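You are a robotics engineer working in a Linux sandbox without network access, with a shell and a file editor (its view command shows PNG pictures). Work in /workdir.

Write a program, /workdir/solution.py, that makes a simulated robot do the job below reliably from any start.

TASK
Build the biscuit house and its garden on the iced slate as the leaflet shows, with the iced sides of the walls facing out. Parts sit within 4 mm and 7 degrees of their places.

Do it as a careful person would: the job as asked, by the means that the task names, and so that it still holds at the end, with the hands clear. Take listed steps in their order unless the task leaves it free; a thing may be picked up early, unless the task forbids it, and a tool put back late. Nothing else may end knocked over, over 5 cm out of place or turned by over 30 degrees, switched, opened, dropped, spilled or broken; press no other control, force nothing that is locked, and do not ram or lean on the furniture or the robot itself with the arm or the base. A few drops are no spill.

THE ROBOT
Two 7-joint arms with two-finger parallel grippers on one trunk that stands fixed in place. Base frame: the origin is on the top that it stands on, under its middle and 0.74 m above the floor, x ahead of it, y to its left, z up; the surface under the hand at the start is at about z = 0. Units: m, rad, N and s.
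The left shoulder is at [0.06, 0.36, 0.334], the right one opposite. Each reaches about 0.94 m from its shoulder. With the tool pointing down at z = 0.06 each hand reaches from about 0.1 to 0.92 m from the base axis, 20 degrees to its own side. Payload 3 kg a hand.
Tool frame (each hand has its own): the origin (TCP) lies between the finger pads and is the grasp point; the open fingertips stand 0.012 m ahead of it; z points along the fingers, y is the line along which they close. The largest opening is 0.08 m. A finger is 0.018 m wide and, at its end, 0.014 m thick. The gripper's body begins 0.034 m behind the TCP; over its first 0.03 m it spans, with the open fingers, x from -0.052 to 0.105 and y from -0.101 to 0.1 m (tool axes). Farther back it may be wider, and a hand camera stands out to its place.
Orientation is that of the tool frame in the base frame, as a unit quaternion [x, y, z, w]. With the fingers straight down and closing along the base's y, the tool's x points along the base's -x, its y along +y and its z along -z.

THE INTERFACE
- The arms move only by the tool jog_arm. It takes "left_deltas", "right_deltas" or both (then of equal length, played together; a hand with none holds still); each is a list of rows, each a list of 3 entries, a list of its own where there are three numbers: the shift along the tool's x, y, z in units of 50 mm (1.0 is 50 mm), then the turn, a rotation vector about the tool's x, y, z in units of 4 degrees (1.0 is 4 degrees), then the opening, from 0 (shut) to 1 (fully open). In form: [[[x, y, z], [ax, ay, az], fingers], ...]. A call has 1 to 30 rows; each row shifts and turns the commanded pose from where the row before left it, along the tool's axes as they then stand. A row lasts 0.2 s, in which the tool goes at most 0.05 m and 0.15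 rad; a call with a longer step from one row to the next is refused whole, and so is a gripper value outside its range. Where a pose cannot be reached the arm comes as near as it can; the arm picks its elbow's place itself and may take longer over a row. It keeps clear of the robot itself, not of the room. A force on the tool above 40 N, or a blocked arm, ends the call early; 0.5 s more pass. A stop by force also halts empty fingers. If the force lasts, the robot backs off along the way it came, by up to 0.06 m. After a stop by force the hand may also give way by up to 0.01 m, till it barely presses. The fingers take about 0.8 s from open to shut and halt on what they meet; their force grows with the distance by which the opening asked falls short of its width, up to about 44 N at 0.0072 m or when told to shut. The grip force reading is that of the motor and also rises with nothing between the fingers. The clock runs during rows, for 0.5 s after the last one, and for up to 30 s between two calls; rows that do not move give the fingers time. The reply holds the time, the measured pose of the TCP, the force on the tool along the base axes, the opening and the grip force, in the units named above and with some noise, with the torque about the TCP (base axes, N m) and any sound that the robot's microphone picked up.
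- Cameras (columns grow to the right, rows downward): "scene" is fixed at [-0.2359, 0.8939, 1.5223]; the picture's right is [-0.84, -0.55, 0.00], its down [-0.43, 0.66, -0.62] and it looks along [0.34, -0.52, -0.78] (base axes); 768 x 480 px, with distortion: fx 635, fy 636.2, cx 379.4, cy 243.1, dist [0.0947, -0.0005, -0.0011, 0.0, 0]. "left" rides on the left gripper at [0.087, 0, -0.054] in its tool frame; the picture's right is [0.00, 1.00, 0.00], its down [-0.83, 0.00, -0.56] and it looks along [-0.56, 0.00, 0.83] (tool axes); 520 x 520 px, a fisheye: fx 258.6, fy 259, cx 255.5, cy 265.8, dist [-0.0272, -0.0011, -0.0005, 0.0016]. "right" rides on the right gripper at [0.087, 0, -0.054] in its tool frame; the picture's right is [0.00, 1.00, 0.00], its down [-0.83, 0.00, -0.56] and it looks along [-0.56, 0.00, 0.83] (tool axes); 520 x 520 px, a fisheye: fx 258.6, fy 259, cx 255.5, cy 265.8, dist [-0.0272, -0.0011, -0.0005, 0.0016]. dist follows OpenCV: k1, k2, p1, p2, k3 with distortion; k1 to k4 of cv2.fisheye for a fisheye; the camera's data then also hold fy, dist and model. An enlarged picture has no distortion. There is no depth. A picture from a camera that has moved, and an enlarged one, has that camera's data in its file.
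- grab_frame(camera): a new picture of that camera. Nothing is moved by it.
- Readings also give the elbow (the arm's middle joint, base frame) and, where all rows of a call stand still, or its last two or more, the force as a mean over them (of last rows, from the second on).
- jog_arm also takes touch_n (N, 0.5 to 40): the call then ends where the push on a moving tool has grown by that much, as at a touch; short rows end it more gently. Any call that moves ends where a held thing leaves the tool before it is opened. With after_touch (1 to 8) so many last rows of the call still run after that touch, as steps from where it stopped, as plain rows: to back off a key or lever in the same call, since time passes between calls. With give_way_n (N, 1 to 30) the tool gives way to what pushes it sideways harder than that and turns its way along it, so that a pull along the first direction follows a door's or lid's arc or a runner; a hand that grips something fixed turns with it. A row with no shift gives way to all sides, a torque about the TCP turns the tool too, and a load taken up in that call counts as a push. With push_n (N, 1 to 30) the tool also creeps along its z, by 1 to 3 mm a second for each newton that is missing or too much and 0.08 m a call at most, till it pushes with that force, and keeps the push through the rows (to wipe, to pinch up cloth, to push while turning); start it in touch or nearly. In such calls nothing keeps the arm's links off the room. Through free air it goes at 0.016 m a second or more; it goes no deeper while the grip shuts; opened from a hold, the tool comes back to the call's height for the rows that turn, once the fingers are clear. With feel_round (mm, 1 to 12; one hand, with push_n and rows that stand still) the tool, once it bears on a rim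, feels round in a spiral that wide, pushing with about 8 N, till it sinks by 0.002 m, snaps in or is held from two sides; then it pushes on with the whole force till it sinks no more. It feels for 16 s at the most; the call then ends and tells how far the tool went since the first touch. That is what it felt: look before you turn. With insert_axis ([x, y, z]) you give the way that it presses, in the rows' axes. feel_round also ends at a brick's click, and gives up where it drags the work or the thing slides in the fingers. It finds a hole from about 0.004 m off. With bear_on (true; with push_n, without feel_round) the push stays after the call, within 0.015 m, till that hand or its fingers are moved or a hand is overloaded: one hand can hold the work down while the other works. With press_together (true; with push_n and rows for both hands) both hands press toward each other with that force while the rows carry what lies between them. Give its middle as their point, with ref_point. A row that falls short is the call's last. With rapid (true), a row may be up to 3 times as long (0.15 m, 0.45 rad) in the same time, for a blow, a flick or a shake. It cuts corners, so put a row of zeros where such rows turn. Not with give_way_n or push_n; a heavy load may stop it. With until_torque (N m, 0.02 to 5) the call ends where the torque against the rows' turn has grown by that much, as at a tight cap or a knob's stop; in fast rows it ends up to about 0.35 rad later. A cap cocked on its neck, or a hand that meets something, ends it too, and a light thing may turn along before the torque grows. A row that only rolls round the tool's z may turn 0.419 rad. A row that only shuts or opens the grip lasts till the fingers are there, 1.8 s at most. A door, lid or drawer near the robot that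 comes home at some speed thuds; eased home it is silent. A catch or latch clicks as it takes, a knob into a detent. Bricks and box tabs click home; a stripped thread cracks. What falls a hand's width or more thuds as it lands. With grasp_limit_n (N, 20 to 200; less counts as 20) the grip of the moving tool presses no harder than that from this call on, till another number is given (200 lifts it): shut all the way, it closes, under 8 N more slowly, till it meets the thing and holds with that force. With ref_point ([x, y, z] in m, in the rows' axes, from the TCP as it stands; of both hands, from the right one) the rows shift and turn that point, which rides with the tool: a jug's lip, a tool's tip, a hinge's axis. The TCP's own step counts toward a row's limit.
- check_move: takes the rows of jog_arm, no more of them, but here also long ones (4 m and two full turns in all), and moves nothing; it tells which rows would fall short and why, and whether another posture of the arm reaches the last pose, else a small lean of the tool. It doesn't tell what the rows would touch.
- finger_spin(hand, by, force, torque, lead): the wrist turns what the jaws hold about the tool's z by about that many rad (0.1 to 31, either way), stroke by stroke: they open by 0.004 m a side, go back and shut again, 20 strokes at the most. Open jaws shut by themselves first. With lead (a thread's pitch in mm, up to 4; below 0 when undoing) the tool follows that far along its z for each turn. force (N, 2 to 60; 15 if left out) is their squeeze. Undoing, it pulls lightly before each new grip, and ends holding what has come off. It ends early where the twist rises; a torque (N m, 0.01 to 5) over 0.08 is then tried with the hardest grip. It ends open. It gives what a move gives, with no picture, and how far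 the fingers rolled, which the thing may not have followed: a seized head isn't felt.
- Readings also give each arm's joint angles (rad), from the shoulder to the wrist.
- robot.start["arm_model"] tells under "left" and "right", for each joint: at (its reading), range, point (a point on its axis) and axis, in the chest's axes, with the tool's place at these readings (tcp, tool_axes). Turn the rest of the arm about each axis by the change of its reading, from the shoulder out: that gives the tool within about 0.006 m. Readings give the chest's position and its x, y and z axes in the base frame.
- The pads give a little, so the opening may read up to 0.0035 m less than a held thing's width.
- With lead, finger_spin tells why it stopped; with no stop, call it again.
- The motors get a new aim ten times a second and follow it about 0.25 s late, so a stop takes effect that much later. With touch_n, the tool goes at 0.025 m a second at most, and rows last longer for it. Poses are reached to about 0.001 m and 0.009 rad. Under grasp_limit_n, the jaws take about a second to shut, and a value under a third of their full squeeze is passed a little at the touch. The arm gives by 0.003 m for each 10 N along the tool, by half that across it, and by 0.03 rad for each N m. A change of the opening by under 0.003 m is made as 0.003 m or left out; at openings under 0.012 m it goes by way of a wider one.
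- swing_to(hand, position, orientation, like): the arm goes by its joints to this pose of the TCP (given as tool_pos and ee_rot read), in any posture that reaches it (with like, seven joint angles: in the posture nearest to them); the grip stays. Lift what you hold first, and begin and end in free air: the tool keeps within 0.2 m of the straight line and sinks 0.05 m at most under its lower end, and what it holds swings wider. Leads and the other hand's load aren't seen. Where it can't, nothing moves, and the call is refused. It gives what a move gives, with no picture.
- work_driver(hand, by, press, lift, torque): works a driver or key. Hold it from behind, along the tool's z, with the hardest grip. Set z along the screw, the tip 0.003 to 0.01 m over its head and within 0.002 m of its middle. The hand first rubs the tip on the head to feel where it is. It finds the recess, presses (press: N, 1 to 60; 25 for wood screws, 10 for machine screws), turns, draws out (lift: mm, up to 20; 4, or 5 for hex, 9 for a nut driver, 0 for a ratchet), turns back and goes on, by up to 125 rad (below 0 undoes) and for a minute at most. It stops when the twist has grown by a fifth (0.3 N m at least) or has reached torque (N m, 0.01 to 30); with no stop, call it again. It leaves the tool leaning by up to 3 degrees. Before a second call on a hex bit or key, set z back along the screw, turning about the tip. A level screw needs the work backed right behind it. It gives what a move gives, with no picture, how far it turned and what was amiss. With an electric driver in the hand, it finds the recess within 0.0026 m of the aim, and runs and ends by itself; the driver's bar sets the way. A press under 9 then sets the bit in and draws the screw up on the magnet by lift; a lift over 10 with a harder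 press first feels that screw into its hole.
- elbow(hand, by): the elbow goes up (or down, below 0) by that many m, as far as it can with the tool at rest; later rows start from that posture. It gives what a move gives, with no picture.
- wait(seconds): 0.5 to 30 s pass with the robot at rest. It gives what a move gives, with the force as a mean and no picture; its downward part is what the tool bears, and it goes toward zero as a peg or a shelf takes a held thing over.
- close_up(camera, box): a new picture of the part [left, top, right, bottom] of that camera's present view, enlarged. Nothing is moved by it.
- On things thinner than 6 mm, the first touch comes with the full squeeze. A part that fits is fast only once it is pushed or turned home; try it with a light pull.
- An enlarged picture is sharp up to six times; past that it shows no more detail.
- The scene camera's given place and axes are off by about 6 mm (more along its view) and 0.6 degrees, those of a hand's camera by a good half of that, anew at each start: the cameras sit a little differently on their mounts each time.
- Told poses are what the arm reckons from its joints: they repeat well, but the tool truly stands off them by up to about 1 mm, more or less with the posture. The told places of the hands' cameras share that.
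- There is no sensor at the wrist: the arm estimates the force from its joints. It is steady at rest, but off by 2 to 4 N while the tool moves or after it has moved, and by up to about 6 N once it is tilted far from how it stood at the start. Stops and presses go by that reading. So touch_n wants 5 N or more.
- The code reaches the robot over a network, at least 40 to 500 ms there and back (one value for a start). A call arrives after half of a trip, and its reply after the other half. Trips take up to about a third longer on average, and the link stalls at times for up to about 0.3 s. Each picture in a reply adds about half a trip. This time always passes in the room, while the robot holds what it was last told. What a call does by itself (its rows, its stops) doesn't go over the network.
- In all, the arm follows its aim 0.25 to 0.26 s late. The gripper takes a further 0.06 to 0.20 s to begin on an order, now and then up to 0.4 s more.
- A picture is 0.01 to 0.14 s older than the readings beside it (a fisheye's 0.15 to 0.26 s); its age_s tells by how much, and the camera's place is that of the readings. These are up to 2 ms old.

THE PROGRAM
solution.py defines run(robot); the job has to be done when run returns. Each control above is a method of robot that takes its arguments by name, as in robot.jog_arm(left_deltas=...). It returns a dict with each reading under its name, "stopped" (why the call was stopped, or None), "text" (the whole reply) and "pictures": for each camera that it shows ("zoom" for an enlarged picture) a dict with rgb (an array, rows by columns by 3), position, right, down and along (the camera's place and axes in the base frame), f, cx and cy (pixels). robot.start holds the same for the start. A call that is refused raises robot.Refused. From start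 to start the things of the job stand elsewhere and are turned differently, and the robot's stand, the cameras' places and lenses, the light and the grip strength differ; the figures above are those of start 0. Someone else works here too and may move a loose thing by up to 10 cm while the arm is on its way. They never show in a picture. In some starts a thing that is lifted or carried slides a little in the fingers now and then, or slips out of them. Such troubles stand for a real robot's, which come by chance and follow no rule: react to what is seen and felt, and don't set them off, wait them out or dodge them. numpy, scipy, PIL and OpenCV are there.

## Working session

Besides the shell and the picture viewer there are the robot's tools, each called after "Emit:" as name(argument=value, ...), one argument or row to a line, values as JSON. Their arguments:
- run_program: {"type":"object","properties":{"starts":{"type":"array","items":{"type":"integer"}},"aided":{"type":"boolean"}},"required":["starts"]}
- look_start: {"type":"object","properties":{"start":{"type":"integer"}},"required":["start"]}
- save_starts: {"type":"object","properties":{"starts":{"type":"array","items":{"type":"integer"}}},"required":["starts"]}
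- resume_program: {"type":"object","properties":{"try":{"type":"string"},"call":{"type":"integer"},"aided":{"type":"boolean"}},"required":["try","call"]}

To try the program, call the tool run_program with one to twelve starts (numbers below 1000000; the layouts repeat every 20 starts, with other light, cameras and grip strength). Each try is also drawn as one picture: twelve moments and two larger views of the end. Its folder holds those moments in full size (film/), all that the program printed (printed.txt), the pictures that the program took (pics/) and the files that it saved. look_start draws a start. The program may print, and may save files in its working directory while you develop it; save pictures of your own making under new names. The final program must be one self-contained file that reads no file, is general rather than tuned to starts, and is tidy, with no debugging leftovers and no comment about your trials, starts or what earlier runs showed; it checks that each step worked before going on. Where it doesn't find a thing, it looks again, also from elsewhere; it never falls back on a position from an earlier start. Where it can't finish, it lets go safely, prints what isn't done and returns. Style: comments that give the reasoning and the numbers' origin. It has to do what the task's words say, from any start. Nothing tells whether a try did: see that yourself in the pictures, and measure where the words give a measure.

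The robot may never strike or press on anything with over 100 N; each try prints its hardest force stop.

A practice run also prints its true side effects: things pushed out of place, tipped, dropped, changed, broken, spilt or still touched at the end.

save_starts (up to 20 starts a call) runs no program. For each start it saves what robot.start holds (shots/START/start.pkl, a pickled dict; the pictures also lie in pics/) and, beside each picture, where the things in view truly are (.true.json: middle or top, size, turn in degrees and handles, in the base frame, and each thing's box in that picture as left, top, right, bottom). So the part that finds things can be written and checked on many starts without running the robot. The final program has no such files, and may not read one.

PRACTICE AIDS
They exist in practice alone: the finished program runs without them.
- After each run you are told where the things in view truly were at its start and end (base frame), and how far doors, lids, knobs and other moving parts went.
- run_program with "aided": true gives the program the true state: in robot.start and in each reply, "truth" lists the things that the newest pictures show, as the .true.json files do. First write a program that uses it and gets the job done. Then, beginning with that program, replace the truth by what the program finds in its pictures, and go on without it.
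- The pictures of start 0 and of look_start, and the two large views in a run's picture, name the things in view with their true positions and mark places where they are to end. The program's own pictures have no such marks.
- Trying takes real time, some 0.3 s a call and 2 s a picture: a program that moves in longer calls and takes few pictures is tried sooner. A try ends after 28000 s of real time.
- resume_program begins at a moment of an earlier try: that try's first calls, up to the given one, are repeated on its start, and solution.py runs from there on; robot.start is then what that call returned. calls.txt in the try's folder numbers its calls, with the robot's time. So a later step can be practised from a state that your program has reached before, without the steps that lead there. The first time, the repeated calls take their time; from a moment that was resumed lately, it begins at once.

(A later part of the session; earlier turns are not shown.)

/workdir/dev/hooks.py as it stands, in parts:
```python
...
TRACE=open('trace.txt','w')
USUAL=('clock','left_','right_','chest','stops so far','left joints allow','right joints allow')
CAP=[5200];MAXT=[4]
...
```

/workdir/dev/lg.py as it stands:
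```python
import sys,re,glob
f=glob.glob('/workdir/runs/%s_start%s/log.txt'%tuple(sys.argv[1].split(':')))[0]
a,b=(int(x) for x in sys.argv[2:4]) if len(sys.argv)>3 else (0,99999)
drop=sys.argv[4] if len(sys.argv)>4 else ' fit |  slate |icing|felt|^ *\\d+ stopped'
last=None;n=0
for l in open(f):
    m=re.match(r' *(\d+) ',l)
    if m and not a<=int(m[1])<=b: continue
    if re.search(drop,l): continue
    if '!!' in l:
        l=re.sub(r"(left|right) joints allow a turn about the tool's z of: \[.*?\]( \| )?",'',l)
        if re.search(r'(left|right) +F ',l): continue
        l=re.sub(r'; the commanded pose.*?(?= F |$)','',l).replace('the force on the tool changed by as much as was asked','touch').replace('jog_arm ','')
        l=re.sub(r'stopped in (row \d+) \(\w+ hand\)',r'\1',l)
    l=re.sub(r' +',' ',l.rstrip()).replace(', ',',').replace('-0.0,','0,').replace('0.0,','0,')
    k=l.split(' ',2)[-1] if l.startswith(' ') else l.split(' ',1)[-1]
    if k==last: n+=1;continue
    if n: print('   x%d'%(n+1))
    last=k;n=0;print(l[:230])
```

```bash
cd /workdir; grep -h "SLIP" -B3 runs/01[4-8]_start*/log.txt | grep -v "held\|slate" | cut -c1-300 | head -8; grep -h "leaves\|left the\|held thing" runs/01[4-8]_start*/trace.txt | cut -c200-520 | head -3; python dev/lg.py 019:41 85 215 ' fit |  slate |icing|felt|^ *\d+ stopped|held|STAIR'
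```

```text
  87 PLAN door gable right 0.32 [0.6 -0.0 82.9 -179.3 0.0 15.7]
  95  confirm door gable 0.61 0.81 [-0.9 1.3 0.8 0.7 1.1 0.1]
  99  grip 0.0064 0.006 [-0.1 -0.4 0.5 -0.3 -0.2 0.0]
 101 SLIP at jog_arm right [396.0 401.2 178.5 -122.3 122.1 11.1] other [275.2 783.0 450.2 -93.1 151.6 1.8] clock 186.9
--
 239 PLAN roof left 0.19 [0.0 0.0 20.5 127.3 127.3 -0.0]
 245  confirm roof 0.69 0.94 [-0.4 0.0 2.0 -0.2 0.0 0.1]
 251  grip 0.0168 0.018 [-0.2 0.1 0.6 -0.0 0.2 -0.1]
.269]", 'stopped in row 4 (left hand): the held thing left the tool; the commanded pose is now the measured one']
 85 !! swing_to right head pan,tilt: [-0.108,1.052] F [0.7,0.9,0.3] gap 0.0801
 86 !! swing_to left head pan,tilt: [-0.108,1.052] F [-0.2,0.6,1.7] gap 0.0117
 87 !! left head pan,tilt: [-0.108,1.052] F [-0.9,0.3,1.6] gap 0.0117
 88 !! left head pan,tilt: [-0.108,1.052] F [-1.4,0.8,1.8] gap 0.0117
 89 !! left head pan,tilt: [-0.108,1.052] F [-0.8,0.3,0.8] gap 0.0117
 90 !! left head pan,tilt: [-0.108,1.052] F [0.1,-0.1,0.6] gap 0.0117
 91 !! left head pan,tilt: [-0.108,1.052] F [0,-0.5,1.6] gap 0.0117
 92 !! left head pan,tilt: [-0.108,1.052] F [0,-0.5,1.6] gap 0.0216
 93 !! left head pan,tilt: [-0.108,1.052] F [0.1,1.0,0.4] gap 0.0216
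 94 !! left head pan,tilt: [-0.108,1.052] F [-0.1,-0.5,1.2] gap 0.0216
 94 == FILL chocolate stick clock 166.0 real 321
 94 PLAN chocolate stick right 0.24 [0.3 -0.5 62.9 -151.1 87.3 13.2]
 95 !! swing_to right head pan,tilt: [-0.108,1.052] F [-0.7,0.7,1.1] gap 0.0801
 96 !! right head pan,tilt: [-0.108,1.052] F [-0.3,0.1,-0.7] gap 0.0183
 97 confirm chocolate stick 0.35 0.91 [-0.4 0.4 0.1 -0.2 -0.2 0.0]
 98 !! right head pan,tilt: [-0.108,1.052] F [1.4,1.0,-0.5] gap 0.0183
 99 !! right head pan,tilt: [-0.108,1.052] F [1.0,0.9,-0.5] gap 0.0183
 100 !! right head pan,tilt: [-0.108,1.052] F [1.5,0.8,0.2] gap 0.0183
 101 !! right head pan,tilt: [-0.108,1.052] F [1.2,0.4,-0.6] gap 0.0183
 102 !! right head pan,tilt: [-0.108,1.052] F [0.7,0.4,0.8] gap 0.0183
 103 !! right head pan,tilt: [-0.108,1.052] F [0.3,0.5,0.7] gap 0.0078
 103 grip 0.0078 0.008 [-0.6 -0.5 -0.3 0.2 -0.0 -0.1]
 104 !! right head pan,tilt: [-0.108,1.052] F [-0.2,0.7,0.1] gap 0.0078
 105 !! right head pan,tilt: [-0.108,1.052] F [0.1,0.7,-0.7] gap 0.0078
 106 !! swing_to right head pan,tilt: [-0.108,1.052] F [1.7,0.6,0.2] gap 0.0078
 107 !! left head pan,tilt: [-0.108,1.052] F [0.4,-0.3,1.5] gap 0.0798
 108 !! left head pan,tilt: [-0.108,1.052] F [-0.6,-0.9,1.5] gap 0.0798
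 109 !! swing_to left head pan,tilt: [-0.108,1.052] F [0.5,0.6,-0.2] gap 0.0798
 110 !! swing_to left head pan,tilt: [-0.108,1.052] F [0.8,-0.9,-1.3] gap 0.0798
 110 watcher True [-98.8 169.5 109.3 0.0 0.0 0.0]
 111 !! wait left head pan,tilt: [-0.108,1.052] F [0.7,-0.9,-1.4] gap 0.0798
 114 !! right head pan,tilt: [-0.108,1.052] F [-0.8,-0.1,0.9] gap 0.0078
 115 !! right head pan,tilt: [-0.108,1.052] F [-0.1,0.4,1.1] gap 0.0078
 118 !! right head pan,tilt: [-0.108,1.052] F [0.5,0.3,0.9] gap 0.0078
 119 !! right head pan,tilt: [-0.108,1.052] F [0.3,0.6,0.9] gap 0.0078
 120 !! right head pan,tilt: [-0.108,1.052] F [1.5,0.8,0.6] gap 0.0078
 121 !! right head pan,tilt: [-0.108,1.052] F [0.8,0.7,1.6] gap 0.0078
 122 !! right head pan,tilt: [-0.108,1.052] F [0,0.6,1.3] gap 0.0078
 124 seated chocolate stick [-0.3 -0.2 0.6 -0.3 -0.3 0.2]
 125 !! right head pan,tilt: [-0.108,1.052] F [-0.2,0.8,1.5] gap 0.0177
 126 !! right head pan,tilt: [-0.108,1.052] F [-0.2,-0.3,0.8] gap 0.0177
 127 !! right head pan,tilt: [-0.108,1.052] F [0,1.3,-0.8] gap 0.0177
 129 remeasure chocolate stick 0.89 [-0.3 -0.2 -1.0 0.7 0.3 0.0]
 129 JUDGE chocolate stick [0.3 0.2 -1.0 0.5 -1.0 -180.0] [0.0012 0.0126] True
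 129 == FILL large star clock 215.6 real 434
 129 PLAN large star right 1.43 [0.6 -1.0 16.4 -81.0 -140.4 -14.3]
 130 !! right head pan,tilt: [-0.108,1.052] F [0.4,0.3,0.7] gap 0.0177
 131 !! swing_to right head pan,tilt: [-0.108,1.052] F [-1.1,1.2,-0.9] gap 0.0177
 132 !! right head pan,tilt: [-0.108,1.052] F [-1.3,0,0.7] gap 0.0597
 133 confirm large star 0.83 1.0 [-0.1 0.5 0.4 -0.5 -0.4 0.2]
 134 !! right head pan,tilt: [-0.108,1.052] F [0.4,1.2,-0.2] gap 0.0597
 135 !! right head pan,tilt: [-0.108,1.052] | row 6: touch F [1.0,0.2,1.2] gap 0.0597
 136 !! right head pan,tilt: [-0.108,1.052] F [1.4,0.3,0.4] gap 0.0597
 136 TROUBLE the hand met something on its way to the large star
 137 !! left head pan,tilt: [-0.108,1.052] F [0.3,0.2,-1.5] gap 0.0798
 138 !! swing_to left head pan,tilt: [-0.108,1.052] F [0.5,0.5,0.7] gap 0.0798
 139 !! wait left head pan,tilt: [-0.108,1.052] F [0.5,0.9,0.9] gap 0.0798
 141 !! swing_to left head pan,tilt: [-0.108,1.052] F [1.2,0.1,-0.3] gap 0.0798
 142 !! wait left head pan,tilt: [-0.108,1.052] F [1.3,0.2,-0.2] gap 0.0798
 144 !! right head pan,tilt: [-0.108,1.052] F [0.9,0.9,0.8] gap 0.0798
 145 !! right head pan,tilt: [-0.108,1.052] F [0.5,1.2,-1.1] gap 0.0798
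 146 !! swing_to left head pan,tilt: [-0.108,1.052] F [0.5,0,-0.1] gap 0.0798
 147 !! swing_to right head pan,tilt: [-0.108,1.052] F [0.7,0,-0.1] gap 0.0798
 148 !! wait right head pan,tilt: [-0.108,1.052] F [0.5,-0.2,-0.2] gap 0.0798
 150 !! swing_to right head pan,tilt: [-0.108,1.052] F [0.4,-0.8,0.4] gap 0.0798
 151 !! wait right head pan,tilt: [-0.108,1.052] F [0.2,-0.6,0.0] gap 0.0798
 152 remeasure chocolate stick 0.96 [0.0 -0.3 -0.9 0.4 0.2 -0.0]
 152 JUDGE chocolate stick [-0.0 0.3 -0.9 -0.3 0.6 180.0] [0.0011 0.0077] True
 153 !! swing_to left head pan,tilt: [-0.108,1.052] F [0.2,0.2,0.4] gap 0.0798
 154 !! wait left head pan,tilt: [-0.108,1.052] F [0.3,0.1,0.3] gap 0.0798
 157 !! swing_to left head pan,tilt: [-0.108,1.052] F [-0.5,0.3,-0.7] gap 0.0798
 158 !! wait left head pan,tilt: [-0.108,1.052] F [-0.5,0.4,-0.8] gap 0.0798
 161 !! swing_to left head pan,tilt: [-0.108,1.052] F [-0.5,0.1,0.5] gap 0.0798
 162 !! wait left head pan,tilt: [-0.108,1.052] F [-0.5,0.2,0.2] gap 0.0798
 165 !! swing_to left head pan,tilt: [-0.108,1.052] F [1.0,0.3,0.4] gap 0.0798
 166 !! wait left head pan,tilt: [-0.108,1.052] F [1.0,0.3,0.4] gap 0.0798
 169 !! swing_to right head pan,tilt: [-0.108,1.052] F [0.8,1.3,-0.5] gap 0.0798
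 170 !! wait right head pan,tilt: [-0.108,1.052] F [0.7,1.4,-0.4] gap 0.0798
 173 !! swing_to right head pan,tilt: [-0.108,1.052] F [-0.4,0,0.0] gap 0.0798
 174 !! wait right head pan,tilt: [-0.108,1.052] F [-0.3,0.1,0.3] gap 0.0798
 177 !! swing_to right head pan,tilt: [-0.108,1.052] F [0.8,0.1,0.8] gap 0.0798
 178 !! wait right head pan,tilt: [-0.108,1.052] F [0.7,0.2,0.3] gap 0.0798
 181 !! swing_to right head pan,tilt: [-0.108,1.052] F [-0.6,0.3,0.8] gap 0.0798
 182 !! wait right head pan,tilt: [-0.108,1.052] F [-0.6,0.5,0.9] gap 0.0798
 184 == FILL large star clock 299.8 real 580
 184 PLAN large star right 1.43 [0.3 -0.5 15.4 -85.6 -148.2 -7.5]
 185 !! swing_to right head pan,tilt: [-0.108,1.052] F [0.8,0.4,0.0] gap 0.0798
 186 !! right head pan,tilt: [-0.108,1.052] F [0.9,-0.2,1.5] gap 0.0597
 187 confirm large star 0.82 1.0 [0.4 0.8 0.5 -0.8 -0.2 -0.1]
 188 !! right head pan,tilt: [-0.108,1.052] F [-0.3,-0.1,1.0] gap 0.0597
 189 !! right head pan,tilt: [-0.108,1.052] F [0.4,0.9,1.2] gap 0.0597
 190 !! right head pan,tilt: [-0.108,1.052] F [0.5,0.6,1.5] gap 0.0462
 190 grip 0.0462 0.049305 [0.2 0.6 -0.1 0.4 -0.0 0.1]
 191 !! right head pan,tilt: [-0.108,1.052] F [1.0,0.8,-1.0] gap 0.0462
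 192 !! right head pan,tilt: [-0.108,1.052] F [0,0.4,-0.4] gap 0.0462
 193 !! swing_to right head pan,tilt: [-0.108,1.052] F [0.7,-0.8,-0.1] gap 0.0462
 194 !! swing_to left head pan,tilt: [-0.108,1.052] F [1.4,1.0,0.2] gap 0.0798
 194 watcher True [42.7 244.4 175.3 0.0 0.0 0.0]
 195 !! wait left head pan,tilt: [-0.108,1.052] F [1.5,1.0,0.2] gap 0.0798
 198 !! right head pan,tilt: [-0.108,1.052] F [-0.8,1.5,1.1] gap 0.0462
 199 !! right head pan,tilt: [-0.108,1.052] F [-0.1,0.9,0.9] gap 0.0462
 201 stick 0.94 [ 0.4 0.9 72. ]
 202 !! right head pan,tilt: [-0.108,1.052] F [0.7,1.2,0.9] gap 0.0462
 203 !! right head pan,tilt: [-0.108,1.052] F [0.3,0.8,1.5] gap 0.0462
 204 !! right head pan,tilt: [-0.108,1.052] F [0.1,0.8,1.2] gap 0.0462
 205 !! right head pan,tilt: [-0.108,1.052] F [0.2,0.8,0.8] gap 0.0462
 206 !! right head pan,tilt: [-0.108,1.052] F [0.4,1.2,0.4] gap 0.0462
 207 !! right head pan,tilt: [-0.108,1.052] F [0.7,0.7,1.5] gap 0.0462
 209 seated large star [-0.9 -1.0 -2.0 -0.1 -0.1 -0.1]
 210 !! right head pan,tilt: [-0.108,1.052] F [1.2,0.3,1.2] gap 0.0462
 211 !! right head pan,tilt: [-0.108,1.052] F [1.1,0.2,1.4] gap 0.0561
 212 !! right head pan,tilt: [-0.108,1.052] F [-0.9,0.4,0.1] gap 0.0561
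 213 !! right head pan,tilt: [-0.108,1.052] F [-0.3,0.1,0.8] gap 0.0561
 215 remeasure large star 0.95 [-0.1 0.2 -1.0 0.3 0.2 -0.2]
 215 JUDGE large star [0.2 0.0 -1.0 0.4 -0.2 -120.2] [0.001 0.0071] True
 215 == FILL medium star clock 353.6 real 683
 215 DRAG medium star right 1.19 [0.1 0. 0. ] [216.5 -496.1 48.7 60.9 -125.4 -13.6]
```

```bash
cd /workdir; python dev/lg.py 019:43 300 500 ' fit |  slate |icing|felt|^ *\d+ stopped|STAIR' | cut -c1-170; echo; python dev/lg.py 019:46 0 100 'icing' | grep -i "roll\|calib\|True" | cut -c1-100 | head -24
```

```text
 300 loose 0.66 0.7 [0.5 -0.4 -0.6 -1.4 4.0 1.3]
 300 remeasure tiny star 0.66 [0.7 0.3 -0.5 -0.1 -0.0 -1.7]
 300 JUDGE tiny star [-0.6 0.5 -0.5 -0.0 -0.1 118.3] [0.0009 0.0305] True
 300 == FILL meringue tip clock 500.4 real 1118
 300 PLAN meringue tip left 1.11 [-0.6 0.2 15.4 174.0 -34.6 15.2]
 306 confirm meringue tip 0.45 0.71 [-1.3 0.3 0.1 0.1 0.2 7.1]
 306 == FILL meringue tip clock 514.6 real 1151
 306 PLAN meringue tip left 1.08 [0.6 -0.2 15.4 -174.0 34.6 15.2]
 310 confirm meringue tip 0.3 0.52 [-0.6 -0.3 0.1 0.4 -0.1 0.4]
 331 grip 0.0189 0.02 [-0.9 -0.3 0.2 -0.4 -0.4 -0.3]
 339 watcher True [149.0 -126.1 109.6 0.0 0.0 0.0]
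 342 held [(543,0.85),(41,0.83),(65,0.43)] [0.8,0.4,0.2,0.1,0,0.1,1.2,-0.8,0,0.4,-0.4,-0.9]
 342 held [(543,0.85),(41,0.83),(54,0.46)] [0.8,0.4,0.2,0.1,0,0.1,1.0,-0.8,0.1,0.4,4.4,-0.6]
 346 held [(480,0.73),(41,0.83),(38,0.82)] [1.1,1.0,0.7,0,0,0.2,0,0,-0.3,0,0,-0.0]
 346 held [(478,0.73),(42,0.88),(39,0.67)] [1.1,1.0,0.7,0,0,0.2,1.1,0.1,-0.9,0.5,1.1,-0.7]
 346 stick 0.92 [-0.2 1.9 71.8]
 351 held [(396,0.73),(43,0.84),(38,0.45)] [1.3,1.1,0.6,-0.1,0.1,0.3,0.7,0.1,0.4,0,0,-0.0]
 351 held [(396,0.73),(46,0.78),(29,0.86)] [1.3,1.1,0.6,-0.1,0.1,0.3,1.6,0.2,0.3,0.3,2.5,-0.2]
 351 seated meringue tip [1.5 -0.4 0.0 -1.1 -2.2 0.1]
 357 loose 0.62 0.67 [0.8 -1.0 1.2 -0.6 -2.4 7.3]
 357 remeasure meringue tip 0.62 [0.2 -0.9 0.5 -0.4 -0.3 5.6]
 357 JUDGE meringue tip [0.7 0.5 0.5 -0.0 -0.6 118.1] [0.0009 0.0087] True
 357 == FILL fence clock 591.9 real 1392
 357 PLAN fence right 2.43 [-0.0 -0.6 32.9 -122.0 122.0 10.7]
 366 confirm fence 0.49 0.99 [0.3 0.5 -0.6 0.8 -0.1 0.1]
 371 grip 0.0483 0.05 [-0.0 -0.4 0.3 -0.3 -0.3 0.0]
 373 no route left
 378 watcher True [134.6 234.0 139.6 0.0 0.0 0.0]
 381 held [(413,0.94),(71,0.93),(54,0.83)] [-0.6,0.5,-0.8,0.1,-0.2,0,-0.4,-0.3,0.4,0.4,-2.1,1.7]
 385 held [(309,0.73),(71,0.85),(58,0.95)] [-1.3,0.7,0.1,0,0,0,0.5,0,-0.2,0,-0.4,-0.5]
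 390 !! right row 8: touch F [3.6,0.9,0.3] gap 0.0483
 391 !! right the right tool went since the first touch: [-0.0007,-0.0011,-0.0014] | row 2: it sank and bears again,or is held from two sides F [1.6,0.2,-1.4] gap 0.0483
 393 held [(233,0.75),(37,0.73),(18,0.94)] [-1.5,0.3,0.1,0.1,-0.1,-0.1,-0.6,-0.1,-0.6,0,-0.4,-0.0]
 393 held [(232,0.75),(39,0.92),(20,0.9)] [-1.5,0.4,0.1,0.1,-0.1,-0.1,0,-0.8,-0.8,-0.7,-1.0,0.8]
 393 seated fence [0.1 0.5 -1.2 1.1 0.2 -2.5]
 398 remeasure fence 0.97 [-0.3 0.3 -1.1 0.5 -0.3 -0.6]
 398 JUDGE fence [0.3 -0.3 -1.1 0.5 0.7 179.4] [0.0012 0.0148] True
 398 == FILL fence clock 680.3 real 1702
 398 PLAN fence left 2.28 [0.0 0.6 28.4 122.0 122.0 -10.7]
 406 confirm fence 0.82 1.0 [-0.0 -1.1 -0.2 -0.8 0.3 -0.2]
 410 grip 0.0483 0.05 [-0.0 1.2 -0.1 0.7 -0.1 -0.1]
 413 !! left left hand out of reach,approached as far as the arm can: row 2 (row 2: joint 5,6 at its end (1 is at the shoulder); short by 0.005 m and 0.0 rad) F [-0.7,0.8
 414 refused it found no way there; nothing moved left [ 0.51 -0.309 -0.705 2.651 2.848 -0.574 -3.14 ] [ 0.5691 -0.3279 -0.1915 2.6545 1.576 0.1852 -2.7967] [-0.492 -0.79
 416 refused it found no way there; nothing moved left [ 0.581 -0.335 -0.464 2.686 2.065 -0.206 -2.805] [ 0.5691 -0.3279 -0.1915 2.6545 1.576 0.1852 -2.7967] [-0.492 -0.7
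 421 watcher True [134.2 -233.8 139.4 0.0 0.0 0.0]
 424 held [(380,0.94),(69,0.9),(55,0.58)] [-0.2,-0.2,-0.8,0,0,0.1,2.2,0.4,0.4,-0.6,-7.1,-0.5]
 428 held [(249,0.9),(68,0.84),(61,0.75)] [0.9,0.4,0.6,-0.1,-0.1,0.1,0.2,0.2,-0.2,-0.2,0.2,-0.2]
 428 held [(249,0.9),(69,0.84),(61,0.74)] [0.9,0.4,0.6,-0.1,-0.1,0.1,0.3,0.1,-0.4,-1.2,0.8,-1.3]
 433 !! left row 6: touch F [-1.0,1.2,1.1] gap 0.0483
 434 !! left the left tool went since the first touch: [-0.0014,0.0007,-0.0075] | row 2: it sank and bears again,or is held from two sides F [0.6,1.8,-0.8] gap 0.0483
 436 held [(196,0.65),(35,0.89),(24,0.83)] [0.9,0.6,0.8,0,-0.1,0,-0.7,0,0.5,-0.1,0,0.1]
 436 seated fence [-0.1 -2.4 -1.3 -0.5 -0.5 0.6]
 441 remeasure fence 0.96 [0.5 -0.2 -0.9 -0.7 -0.0 0.3]
 441 JUDGE fence [0.5 -0.2 -0.9 -0.7 -0.0 0.3] [0.001 0.013] True
 441 == FILL snowman clock 745.7 real 1884
 441 PLAN snowman right 0.5 [-0.0 -0.0 38.5 -46.6 173.9 0.0]
 449 confirm snowman 0.69 1.0 [-0.3 2.0 0.2 0.4 -0.7 -2.0]
 452 grip 0.0192 0.02 [0.0 -0.7 0.1 0.2 0.1 -0.1]
 459 watcher True [135.0 234.1 139.1 0.0 0.0 0.0]
 462 held [(427,0.88),(67,0.88),(63,0.68)] [-0.9,0.9,-0.2,0,0,-0.1,0.5,-0.6,0.2,0.5,-1.2,0.5]
 466 held [(152,0.87),(65,0.91),(74,0.89)] [-1.1,0.8,-0.5,0,0.1,-0.2,0.5,-0.1,0.5,-0.1,-0.1,0.0]
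 469 !! right row 9: touch F [1.2,0.1,-1.1] gap 0.0192
 471 held [(117,0.88),(44,0.93),(48,0.9)] [-1.0,0.7,-0.2,-0.1,0.1,-0.1,0.2,0.1,0,-0.1,1.1,0.0]
 471 seated snowman [-0.3 -0.7 2.1 -0.7 1.0 -0.1]
 476 remeasure snowman 0.87 [0.1 0.1 -0.9 -0.3 -0.2 0.0]
 476 JUDGE snowman [0.1 -0.1 -0.9 -0.4 0.1 -90.0] [0.0009 0.0066] True
 494 loose 0.67 0.72 [-0.9 -0.3 0.0 -0.8 -1.9 13.0]
 494 remeasure meringue tip 0.67 [-0.9 0.0 -0.0 0.2 -1.5 2.0]
 494 JUDGE meringue tip [0.3 -0.8 -0.0 1.6 -0.8 114.5] [0.0013 0.0259] True
 494 remeasure fence 0.95 [0.0 -0.3 -1.0 -1.7 -0.5 -0.8]
 494 JUDGE fence [-0.0 0.3 -1.0 0.8 -2.6 179.2] [0.001 0.0333] True
 494 remeasure fence 0.92 [0.4 0.1 -1.4 0.8 0.2 0.1]
 494 JUDGE fence [0.4 0.1 -1.4 0.8 0.2 0.1] [0.0014 0.0151] True
 494 remeasure snowman 0.83 [-0.1 -0.0 -0.7 -0.2 0.0 0.0]
 494 JUDGE snowman [-0.0 0.1 -0.7 -0.1 0.1 -90.0] [0.0007 0.0027] True
 496 END real 2042 cpu 123

 32 calibrated left [0.85 0.83 0.93] [0.3328 0.0643 0. ] -91.54
 63 calibrated right [0.9 0.91 0.91] [0.3334 0.0649 0. ] -91.43
 63 fit wall 0.68 [0.4598 0.2725 0.0105] True
 63 fit door gable 0.68 [0.4602 0.4017 0.0096] True
 63 fit door gable 0.66 [0.3947 0.4017 0.0093] True
 63 fit medium star 0.6 [ 0.2811 -0.2938 0.0089] True
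 63 fit wall 0.58 [0.3952 0.2727 0.01 ] True
 63 fit large star 0.57 [ 0.2848 -0.1234 0.0087] True
 63 fit small star 0.56 [ 0.2656 -0.2314 0.0088] True
 63 fit wafer roll 0.56 [0.259 0.3948 0.0169] True
 63 fit chocolate stick 0.55 [ 0.4619 -0.346 0.0094] True
 63 fit tiny star 0.52 [ 0.2814 -0.3505 0.0096] True
 63 fit meringue tip 0.51 [ 0.3663 -0.3631 0.011 ] True
 63 fit fence 0.49 [0.325 0.3581 0.0099] True
 63 fit fence 0.46 [0.3249 0.4381 0.0095] True
 63 fit roof 0.46 [ 0.4213 -0.1649 0.0181] True
 63 fit snowman 0.43 [0.3201 0.499 0.0007] True
 63 fit roof 0.43 [ 0.4213 -0.2604 0.0185] True
 63 fit wafer roll 0.21 [0.2591 0.3515 0.0172] False
 63 fit wafer roll 0.14 [0.3259 0.4041 0.017 ] False
 63 fit wafer roll 0.07 [0.5141 0.0641 0.0066] False
 63 fit wafer roll 0.05 [0.326 0.324 0.0171] False
 63 fit wafer roll 0.04 [0.3263 0.4738 0.0165] False
 note('PLAN roll',plan.arm.hand,round(plan.cost,2),show(plan.grasp))
```

```bash
cd /workdir; sed -i "s/USUAL=('clock',/USUAL=('head pan','clock',/" dev/hooks.py; sed -i "s/^    if '!!' in l:/    if '!!' in l:\n        l=re.sub(r'head pan, ?tilt: \\\\[.*?\\\\]( \\\\| )?','',l)/" dev/lg.py; grep -n "TROUBLE\|slate views" runs/019_start45/log.txt | cut -c1-120| head; grep "  slate " runs/019_start45/log.txt | awk '{print $1,$3,$4,$5,$9}' | awk '{v=$3; gsub(/\[/,"",v); if (v>2||v<-2||$4>2||$4<-2||$2<0.5) print}' | head; grep -n "TROUBLE\|slate views" runs/019_start47/log.txt | cut -c1-120 | head -4
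```

```text
171: 255 TROUBLE the tiny star is no longer where it was seen
173: 271  slate views [np.float64(0.89), np.float64(0.96), np.float64(0.88), np.float64(0.97)]
228: 388 TROUBLE the meringue tip did not stay in its place
229: 407  slate views [np.float64(0.89), np.float64(0.95), np.float64(0.87), np.float64(0.97)]
266: 483 TROUBLE the meringue tip did not stay in its place
267: 500  slate views [np.float64(0.88), np.float64(0.95), np.float64(0.88), np.float64(0.99)]
380: 624 TROUBLE the meringue tip does not go into its place
125 0.67 [-0.3 -1.0 0.2]
130 0.67 [-0.1 -0.7 0.2]
151 0.71 [-0.3 -0.5 -0.1]
155 0.72 [-0.8 0.5 -0.2]
163 0.76 [-0.9 0.5 -0.2]
167 0.74 [-0.4 0.4 -0.2]
172 0.76 [-0.9 0.4 -0.2]
178 0.76 [-0.7 0.3 -0.1]
195 0.74 [-0.3 -0.0 0.0]
199 0.67 [-0.0 -0.1 0.1]
137: 193 TROUBLE the slate is not where it was
138: 206  slate views [np.float64(0.87), np.float64(0.95), np.float64(0.93)]
274: 547 TROUBLE the meringue tip is no longer where it was seen
275: 565  slate views [np.float64(0.95), np.float64(0.98), np.float64(0.86), np.float64(0.96)]
```

```bash
cd /workdir; python dev/lg.py 019:45 243 256 'xx' | cut -c1-170; python dev/lg.py 019:45 271 295 'xx' | cut -c1-120|head -8;  python dev/lg.py 019:45 555 630 'held|STAIR|fit|icing' | cut -c1-170 | head -50; echo; python dev/lg.py 019:47 170 194 'xx' | cut -c1-170
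```

```text
 243 held [(495,0.88),(37,0.76),(15,1.0)] [1.4,0.3,-1.1,-0.1,0,-0.1,0.1,0,-0.1,0,0.7,-0.5]
 243 seated small star [-1.2 -1.5 0.4 0.7 -0.1 0.4]
 248 slate 0.76 [-0.9 -0.2 1.1 0.1 0.0 0.1]
 249 loose 0.73 0.71 [0.1 0.2 -1.0 1.2 1.1 2.9]
 249 remeasure small star 0.73 [-0.1 0.4 -1.0 -0.1 -0.1 2.1]
 249 JUDGE small star [-0.4 0.1 -1.0 -0.1 -0.1 62.1] [0.001 0.0369] True
 249 == FILL tiny star clock 450.8 real 997
 249 PLAN tiny star right 4.0 [-0.3 0.5 15.4 85.6 148.2 -7.5]
 255 confirm tiny star 0.0 0.0 [-2.9 -4.8 0.0 0.0 0.0 0.0]
 255 TROUBLE the tiny star is no longer where it was seen
 271 slate views [np.float64(0.89),np.float64(0.96),np.float64(0.88),np.float64(0.97)]
 271 loose 0.77 0.75 [-0.2 -0.2 -0.6 0.4 0.2 1.5]
 271 remeasure small star 0.77 [-0.2 -0.2 -0.6 0.2 0.0 1.3]
 271 JUDGE small star [0.1 -0.3 -0.6 0.2 0.2 61.3] [0.0007 0.0232] True
 556 grip 0.0178 0.02 [-0.2 -0.3 -0.4 -0.1 0.1 0.1]
 560 watcher True [97.4 170.4 109.5 0.0 0.0 0.0]
 562 slate 0.78 [-0.1 -0.4 0.8 0.1 -0.0 -0.0]
 566 slate 0.74 [-0.5 -0.4 0.9 0.1 0.1 0.1]
 567 stick 1.0 [ 1.8 -0.6 71.8]
 570 slate 0.73 [-0.7 -0.5 1.0 0.1 0.1 0.2]
 571 seated meringue tip [1.5 2.2 7.1 -21.3 21.0 1.2]
 574 slate 0.77 [-0.6 -0.5 0.9 0.2 0.1 0.1]
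 577 slate 0.78 [-0.7 -0.6 0.2 0.1 0.1 0.1]
 580 slate 0.73 [-0.5 -0.5 0.0 0.1 0.1 0.1]
 581 stick 1.0 [-0.6 -0. 72. ]
 587 slate 0.75 [-1.6 -0.1 -0.6 0.1 -0.1 0.1]
 588 seated meringue tip [1.9 1.1 12.1 0.4 -3.0 0.2]
 591 slate 0.75 [-1.2 0.1 -0.7 -0.0 0.0 -0.0]
 594 slate 0.76 [-2.2 -0.4 -0.4 0.1 -0.1 0.1]
 597 slate 0.77 [-1.4 -0.0 -0.4 0.0 0.0 0.0]
 598 stick 0.33 [-0.3 -0.4 72. ]
 599 !! right the right wrist leant on something,up to 34 N | row 5: the arm was blocked (hand on something outside) F [0.1,0.9,2.8] gap 0.0176
 599 stopped right stopped in row 5 (right hand): the arm was blocked (hand on something outside); the commanded pose is now the measured one [0.0007 0.0054 0.0033]
 600 !! right the right wrist leant on something,up to 34 N | hardest press of base,trunk or arm so far: 31 N | row 2: the arm was blocked (hand on something outside) F [
 600 stopped right stopped in row 2 (right hand): the arm was blocked (hand on something outside); the commanded pose is now the measured one [-0.0007 0.0033 0.0039]
 601 !! right the right wrist leant on something,up to 28 N | hardest press of base,trunk or arm so far: 31 N | row 2: the arm was blocked (hand on something outside) F [
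 601 stopped right stopped in row 2 (right hand): the arm was blocked (hand on something outside); the commanded pose is now the measured one [-0.0015 0.0032 0.0045]
 602 !! right the right wrist leant on something,up to 22 N | hardest press of base,trunk or arm so far: 31 N | row 2: the arm was blocked (hand on something outside) F [
 602 stopped right stopped in row 2 (right hand): the arm was blocked (hand on something outside); the commanded pose is now the measured one [-0.0021 0.0033 0.0054]
 603 !! right the right wrist leant on something,up to 31 N | hardest press of base,trunk or arm so far: 31 N | row 3: the arm was blocked (hand on something outside) F [
 603 stopped right stopped in row 3 (right hand): the arm was blocked (hand on something outside); the commanded pose is now the measured one [-0.004 0.0045 0.0268]
 604 slate 0.74 [1.0 -4.0 -0.6 0.0 0.0 0.1]
 605 seated meringue tip [-15.6 -7.1 10.7 -10.4 9.9 -0.2]
 606 !! right hardest press of base,trunk or arm so far: 31 N F [-0.1,1.5,2.7] gap 0.0176
 607 !! right the right wrist leant on something,up to 91 N | hardest press of base,trunk or arm so far: 90 N | row 3: the arm was blocked (hand on something outside) F [
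 607 stopped right stopped in row 3 (right hand): the arm was blocked (hand on something outside); the commanded pose is now the measured one [-0.007 0.0018 0.0018]
 608 slate 0.74 [4.7 -3.0 -0.9 0.0 0.0 -0.1]
 610 !! right right hand out of reach,approached as far as the arm can: row 2 (row 2: joint 2,6 at its end (1 is at the shoulder); short by 0.002 m and 0.052 rad) | the r
 610 stopped right stopped in row 2 (right hand): the arm was blocked (hand on something outside); the commanded pose is now the measured one [-0.0083 -0.0036 -0.0072]
 611 slate 0.75 [5.2 -4.7 -1.0 0.0 0.1 0.5]
 613 !! right the right wrist leant on something,up to 29 N | hardest press of base,trunk or arm so far: 90 N F [0.7,1.4,1.5] gap 0.0176
 614 slate 0.72 [6.2 -4.1 -0.3 0.0 0.0 1.4]
 615 stick 0.98 [ 0.5 0.8 71.6]
 616 !! right right hand out of reach,approached as far as the arm can: row 1 (row 1: joint 2,6 at its end (1 is at the shoulder); short by 0.003 m and 0.017 rad) | the r
 617 !! right right hand out of reach,approached as far as the arm can: row 1 (row 1: joint 2,6 at its end (1 is at the shoulder); short by 0.003 m and 0.017 rad) | the r
 618 !! right right hand out of reach,approached as far as the arm can: row 1 (row 1: joint 2,6 at its end (1 is at the shoulder); short by 0.003 m and 0.017 rad) | the r
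 618 stopped right stopped in row 2 (right hand): the arm was blocked (hand on something outside); the commanded pose is now the measured one [-0.007 -0.0086 0.0096]
 619 !! right right hand out of reach,approached as far as the arm can: row 1 (row 1: joint 2,6 at its end (1 is at the shoulder); short by 0.003 m and 0.017 rad) | harde
 620 !! right right hand out of reach,approached as far as the arm can: row 4 (row 4: joint 2,6 at its end (1 is at the shoulder); short by 0.003 m and 0.017 rad) | the r
 621 !! right the right wrist leant on something,up to 45 N | hardest press of base,trunk or arm so far: 90 N | row 3: the arm was blocked (hand on something outside) F [
 621 stopped right stopped in row 3 (right hand): the arm was blocked (hand on something outside); the commanded pose is now the measured one [-0.0097 -0.0125 0.0334]
 622 slate 0.72 [3.3 -3.1 -0.1 0.0 -0.0 1.0]
 623 seated meringue tip [-26.3 -10.0 29.9 -5.8 5.0 -1.1]
 624 !! right the right wrist leant on something,up to 39 N | hardest press of base,trunk or arm so far: 90 N | row 2: the arm was blocked (hand on something outside) F [

 170 held [(380,0.99),(78,0.94),(0,0.0)] [0.5,-0.3,-1.6,0,-0.1,0,-1.6,-1.3,1.2,-0.2,-1.1,0.1]
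 170 held [(380,0.99),(68,0.9),(0,0.0)] [0.5,-0.3,-1.6,0,-0.1,0,3.8,-1.2,-0.7,0,-4.3,0.3]
 173 slate 0.42 [-3.0 0.1 1.5 0.1 0.0 0.1]
 174 held [(318,0.99),(78,1.0),(77,0.97)] [3.0,0.2,-1.2,-0.1,-0.1,-0.1,-0.3,-0.1,0.3,0.1,1.0,0.4]
 174 stick 0.72 [ 2.6 -0.5 71.9]
 181 slate 0.37 [-2.3 -0.1 1.3 0.1 0.1 0.2]
 182 held [(229,0.78),(68,0.99),(68,0.47)] [2.2,0.1,-0.7,-0.1,0,-0.2,-0.1,0.2,0,0,-1.0,-0.0]
 182 held [(229,0.78),(68,1.0),(68,0.49)] [2.2,0.1,-0.7,-0.1,0,-0.1,-0.1,0.3,0,0.2,-1.1,-0.2]
 182 seated large star [-0.6 2.9 2.3 1.3 0.6 -0.2]
 185 slate 0.39 [1.3 -0.3 0.5 0.1 0.2 -0.1]
 186 held [(319,0.99),(78,0.94),(80,0.9)] [-1.0,0.4,-1.1,-0.1,-0.1,0,0.8,0.1,-0.9,0,1.1,-0.4]
 188 slate 0.44 [0.7 -0.5 1.0 0.1 0.2 -0.0]
 189 held [(315,0.99),(80,0.91),(78,0.92)] [-0.6,0.3,-0.9,-0.1,-0.2,0.1,0.4,0,-0.2,0,0.1,0.0]
 189 stick 0.83 [-0.4 0.3 71.7]
 193 slate 0.34 [-2.5 -0.1 0.9 0.1 -0.0 0.1]
 193 TROUBLE the slate is not where it was
```

```bash
cd /workdir; cat dev/lib.py | head -142; ls runs/019_start47/k | grep lost; python dev/lg.py 019:47 150 170 'xx' | cut -c1-170
```

```text
import glob,pickle,json,os,sys,time,types
import numpy as np
np.set_printoptions(precision=4,suppress=True,linewidth=170)
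for _f in sorted(glob.glob('/workdir/src/*.py')): exec(compile(open(_f).read(),_f,'exec'),globals())
def start_of(n): return pickle.load(open(f'/workdir/shots/{n%20}/start.pkl','rb'))
def truth(n):
    al={}
    for f in glob.glob(f'/workdir/shots/{n%20}/pics/*.true.json'):
        for x in json.load(open(f))['things']: al[(x['name'],tuple(x['centre']))]=x
    return list(al.values())
def thaw(d,eye):
    v=View.__new__(View);v.__dict__.update(d);l=Lens.__new__(Lens);l.__dict__.update(d['lens']);v.lens=l
    b=Solids();b.__dict__.update(d['robot_bodies']);v.robot_bodies=b;v.eye=eye;return v
def load_survey(d):
    eyes={};out=[]
    for h,t,v in pickle.load(open(d+'/views.pkl','rb')):
        if h not in eyes:
            e=Eye.__new__(Eye);e.mount=inv(v['tool'])@v['told'];e.correction=np.eye(4);e.white=np.ones(3,np.float32);eyes[h]=e
        w=thaw(v,eyes[h]);w.lens.centre=w.lens.centre+(0 if w.lens.bend is None else np.array(FISHEYE_OFFSET));w.tag=t;w.hand=h;out.append(w)
    return out,eyes
SURVEYS=sorted(glob.glob('/workdir/runs/009_start*')+glob.glob('/workdir/runs/010_start*'))
def num(d): return int(d.split('start')[-1].split('_')[0].split('/')[0])
def save(ims,cols=None,f='/workdir/pics/m.png'):
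    ims=[np.uint8(np.clip(i,0,255)) for i in ims];ims=[np.dstack([i]*3) if i.ndim==2 else i for i in ims]
    cols=cols or len(ims);h=max(i.shape[0] for i in ims);w=max(i.shape[1] for i in ims)
    m=np.zeros((h*((len(ims)+cols-1)//cols),w*cols,3),np.uint8)
    for k,i in enumerate(ims):m[k//cols*h:k//cols*h+i.shape[0],k%cols*w:k%cols*w+i.shape[1]]=i
    cv2.imwrite(f,m[...,::-1])
def six(T): return np.r_[T[:3,3]*1000,np.degrees(rotvec_of(T))].round(2)
KINDS={'door gable':DOOR_GABLE,'round window gable':WINDOW_GABLE,'biscuit wall':WALL,'biscuit roof':ROOF,'wafer roll':ROLL,'chocolate stick':STICK,'large star biscuit':STARS[0],'medium star biscuit':STARS[1],'small star biscuit':STARS[2],'tiny star biscuit':STARS[3],'meringue tip':TIP,'sugar snowman':SNOWMAN,'biscuit fence':FENCE}
def true_parts(n):
    out=[]
    for x in truth(n):
        if x['name'] in KINDS:
            k=KINDS[x['name']];y=radians(x['yaw']+(90 if k is ROLL else 0));z=x['centre'][2]-x['size'][2]/2
            out.append((k,planar(*x['centre'][:2],z,y),x))
    return out
def calibrated(d):
    f=d+'/cal.pkl';vs,eyes=load_survey(d)
    if not os.path.exists(f):
        r={}
        for h in HANDS:
            mine=[v for v in vs if v.hand==h]
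            s=calibrate(eyes[h],[v for v in mine if v.tag in('mid','calz','b0','b1','b3')],spot_slate(mine[0]));r[h]=(eyes[h].correction,s)
        pickle.dump(r,open(f,'wb'))
    r=pickle.load(open(f,'rb'))
    for h in HANDS:
        eyes[h].correction=r[h][0];g=np.array([(x,y,ICING_TOP) for x in np.arange(.03,.06,.004) for y in np.arange(-.03,.08,.004)])
        eyes[h].white=white_of([v for v in vs if v.hand==h and v.tag=='calz'],r[h][1])
    return vs,eyes,r['left'][1]
def mask(v,k,T):
    m=np.zeros(v.rgb.shape[:2],np.uint8)
    for f in k.mesh.faces: cv2.fillPoly(m,[np.int32(v.project(apply(T,f))*8)],1,shift=3)
    return m

PAL={'biscuit':(200,80,0),'wafer':(255,255,0),'chocolate':(120,0,200),'green':(0,220,0),'meringue':(0,255,255),'sugar':(255,255,255),'red':(255,0,0),'board':(110,110,110),'table':(60,60,60)}
def classes(v): return sum(v.likeness(k)[...,None]*np.float32(c) for k,c in PAL.items())

def overlay(v,k,T,size=260,solids=Solids(),rad=None):
    c=v.project(apply(T,k.middle));r=(rad or k.radius*1.25)/v.pixel_size(apply(T,k.middle));sc=size/(2*r)
    M=np.float32([[sc,0,size/2-sc*c[0]],[0,sc,size/2-sc*c[1]]]);im=cv2.warpAffine(v.rgb,M,(size,size),flags=cv2.INTER_CUBIC)
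    m=match_part(k,T,v,.001,solids);P=outline(k,T,v)[0]
    for p in v.project(apply(T,P)): cv2.circle(im,tuple(np.int32((M@np.r_[p,1])*8).tolist()),6,(0,0,255),-1,shift=3)
    for p,e in zip((m.pixels+m.peaks[:,None]*m.normals)[m.found],m.misses(T)): cv2.circle(im,tuple(np.int32((M@np.r_[p,1])*8).tolist()),6,(0,255,0) if abs(e)<2.5 else (255,0,0),-1,shift=3)
    return im[::-1,::-1].copy()

class FakeRobot:
    def __init__(s,n): s.start=start_of(n)
def true_scene(n):
    T={x['name']:x for x in truth(n)};sc=Scene([])
    g=T['door gable'];s=T['chocolate stick'];sl=T['iced slate']
    G=planar(*g['centre'][:2],0,radians(g['yaw']+90));S=planar(*s['centre'][:2],0,radians(s['yaw']+90))
    sc.boards=[G@shift(-.036,-.052),S@shift(-.1,.095)];sc.slate=planar(*sl['centre'][:2],0,radians(sl['yaw']))
    sc.room=furniture(max(b[0,3] for b in sc.boards)+.14,-.58 if g['centre'][1]<.33 else -.53 if n==15 else -.48)+box(1.2,1.2,(-.1,0))
    for k,P,x in true_parts(n):
        if k is ROOF:P[2,3]=.018
        if k is TIP and x['tilt']>45:P=shift(*x['centre'])@turn(-1.02*Z)@ALONG_X@shift(*-k.middle)
        sc.parts.append(Part(k,P));sc.racks+=k.rack.at(P)
    have=[p.kind for p in sc.parts]
    for k,P in((TIP,S@shift(-.09,0,.01)),(SNOWMAN,G@shift(-.135,-.13,.01)),(STARS[3],S@shift(-.18,0,.01))):
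        if k not in have and sc.part_solids().distance(P[:3,3]+.005*Z)>.02:sc.parts.append(Part(k,P))
    return sc

ALLK={k.name:k for k in KINDS.values()}
def kept(run,call,tag=''):
    f=sorted(glob.glob('/workdir/runs/%s*/k/%04d_%s*.pkl'%(run,call,tag)))[0]
    tag,name,pose,vs,sol=pickle.load(open(f,'rb'));out=[]
    for d in vs:
        e=Eye.__new__(Eye);e.__dict__.update(d['eye']);v=thaw(d,e);v.rgb=cv2.imdecode(d['rgb'],1);out.append(v)
    S=Solids();S.__dict__.update(sol);return ALLK[name],pose,out,S
def dots(im,M,px,col,r=6):
    for p in px:
        if abs(p).max()<3000: cv2.circle(im,tuple(np.int32((M@np.r_[p,1])*8).tolist()),r,col,-1,shift=3)
def rect(half,z,mid=(0,0),n=40):
    t=np.linspace(-1,1,n);o=np.ones(n);return np.c_[np.r_[np.c_[t,o],np.c_[t,-o],np.c_[o,t],np.c_[-o,t]]*half+mid,np.full(4*n,z)]
def crop(v,c,rad,size):
    p=v.project(c);r=rad/v.pixel_size(c);sc=size/(2*r);M=np.float32([[sc,0,size/2-sc*p[0]],[0,sc,size/2-sc*p[1]]])
    return cv2.warpAffine(v.rgb,M,(size,size),flags=cv2.INTER_CUBIC),M
def ov(run,call,tag='',size=520,rad=None):
    k,T,vs,S=kept(run,call,tag);return [overlay(v,k,T,size,S,rad) for v in vs]
def ovs(run,call,slate=None,tag='',size=520,rad=None):
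    k,T,vs,S=kept(run,call,tag);out=[]
    for v in vs:
        im=overlay(v,k,T,size,S,rad)[::-1,::-1].copy()
        if slate is not None:
            _,M=crop(v,apply(T,k.middle),rad or k.radius*1.25,size)
            m=match_slate(v,slate,.0007,S.only(S.poses[:,2,3]>.03)+k.solids.at(T));P=apply(slate,slate_edges(apply(inv(slate),v.position))[0])
            dots(im,M,v.project(P),(255,0,255));e=np.abs(m.misses(slate))<2;mp=(m.pixels+m.peaks[:,None]*m.normals)[m.found];dots(im,M,mp[e],(0,255,255));dots(im,M,mp[~e],(255,128,0))
        out.append(im[::-1,::-1])
    return out
def state(run,call=None):
    fs=sorted(glob.glob('/workdir/runs/%s*/k/*_state.pkl'%run));f=fs[-1] if call is None else [x for x in fs if int(x.split('/')[-1][:4])<=call][-1]
    return pickle.load(open(f,'rb'))
class KinRobot:
    class Refused(Exception): pass
    def __init__(s,n): s.start=start_of(n);s.swings=[]
def builder(run,call,n=None):
    d=state(run,call);b=Builder(KinRobot(num(run) if n is None else n));s=b.scene;P=[p for st in b.steps for p in st];K={p.kind.name:p.kind for p in P}
    for a,e,q in zip(b.arms,d['eyes'],d['joints']):a.eye.correction,a.eye.white=e;a.joints=q;a.pose=a.kinematics.forward(q)[0][0]
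    s.slate,s.boards,s.area=d['slate'],d['boards'],d['area'];s.racks=Solids();s.racks.__dict__.update(d['racks']);s.room=Solids();s.room.__dict__.update(d['room'])
    for p,x in zip(P,d['done']):p.part=x or None
    for nm,T,i in d['parts']:
        p=Part(K[nm],T);s.parts.append(p)
        if i is not None:p.place=P[i];P[i].part=p;P[i].is_done=True
    return b,P
def swing_stats(a,q0,q1):
    Q=np.linspace(q0,q1,25);t,sp=a.kinematics.forward(Q);o=a.other.bodies()
    skin=COARSE_BODY_SKIN@np.swapaxes(t[:,:3,:3],1,2)+t[:,None,:3,3]
    def c(S): return min(S.distance(skin).min(),(S.distance(sp[:,MOVING_LINKS])-RADII[MOVING_LINKS]).min())
    p=t[:,:3,3];return np.array([c(o),c(MAST),a.kinematics.self_clearance(t,sp).min(),norm(p-np.linspace(p[0],p[-1],25),axis=1).max(),min(p[0,2],p[-1,2])-p[:,2].min(),a.kinematics.slack(q1),np.abs(q1-q0).max()])
import re
def at_call(run,call):
    """Builder with the scene of the last fill and the joints at this call."""
    b,P=builder(run,call);A={a.hand:a for a in b.arms}
    for l in open('/workdir/runs/%s/trace.txt'%run):
        w=l.split()
        if int(w[0])>call:break
        a=A[w[4]];a.joints=np.array(re.findall(r'\[([^\]]*)\]',l)[1].split(),float);a.pose=a.kinematics.forward(a.joints)[0][0]
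    return b,P
def parts_of(arm,q,S):
    t,sp=arm.kinematics.forward(q);skin=COARSE_BODY_SKIN@np.swapaxes(t[:,:3,:3],1,2)+t[:,None,:3,3]
    return np.round([S.distance(skin).min(),(S.distance(sp[:,MOVING_LINKS])-RADII[MOVING_LINKS]).min()],3)
0193_lost_largestar.pkl
 155 confirm large star 0.75 1.0 [0.2 -0.7 0.6 0.3 0.3 0.4]
 160 grip 0.0457 0.049305 [0.6 -1.1 0.1 -0.2 0.1 -0.0]
 167 watcher True [183.0 -67.5 109.2 0.0 0.0 0.0]
 169 slate 0.44 [-0.5 -0.4 0.8 0.1 -0.0 0.0]
 170 held [(380,0.99),(78,0.94),(0,0.0)] [0.5,-0.3,-1.6,0,-0.1,0,-1.6,-1.3,1.2,-0.2,-1.1,0.1]
 170 held [(380,0.99),(68,0.9),(0,0.0)] [0.5,-0.3,-1.6,0,-0.1,0,3.8,-1.2,-0.7,0,-4.3,0.3]
```

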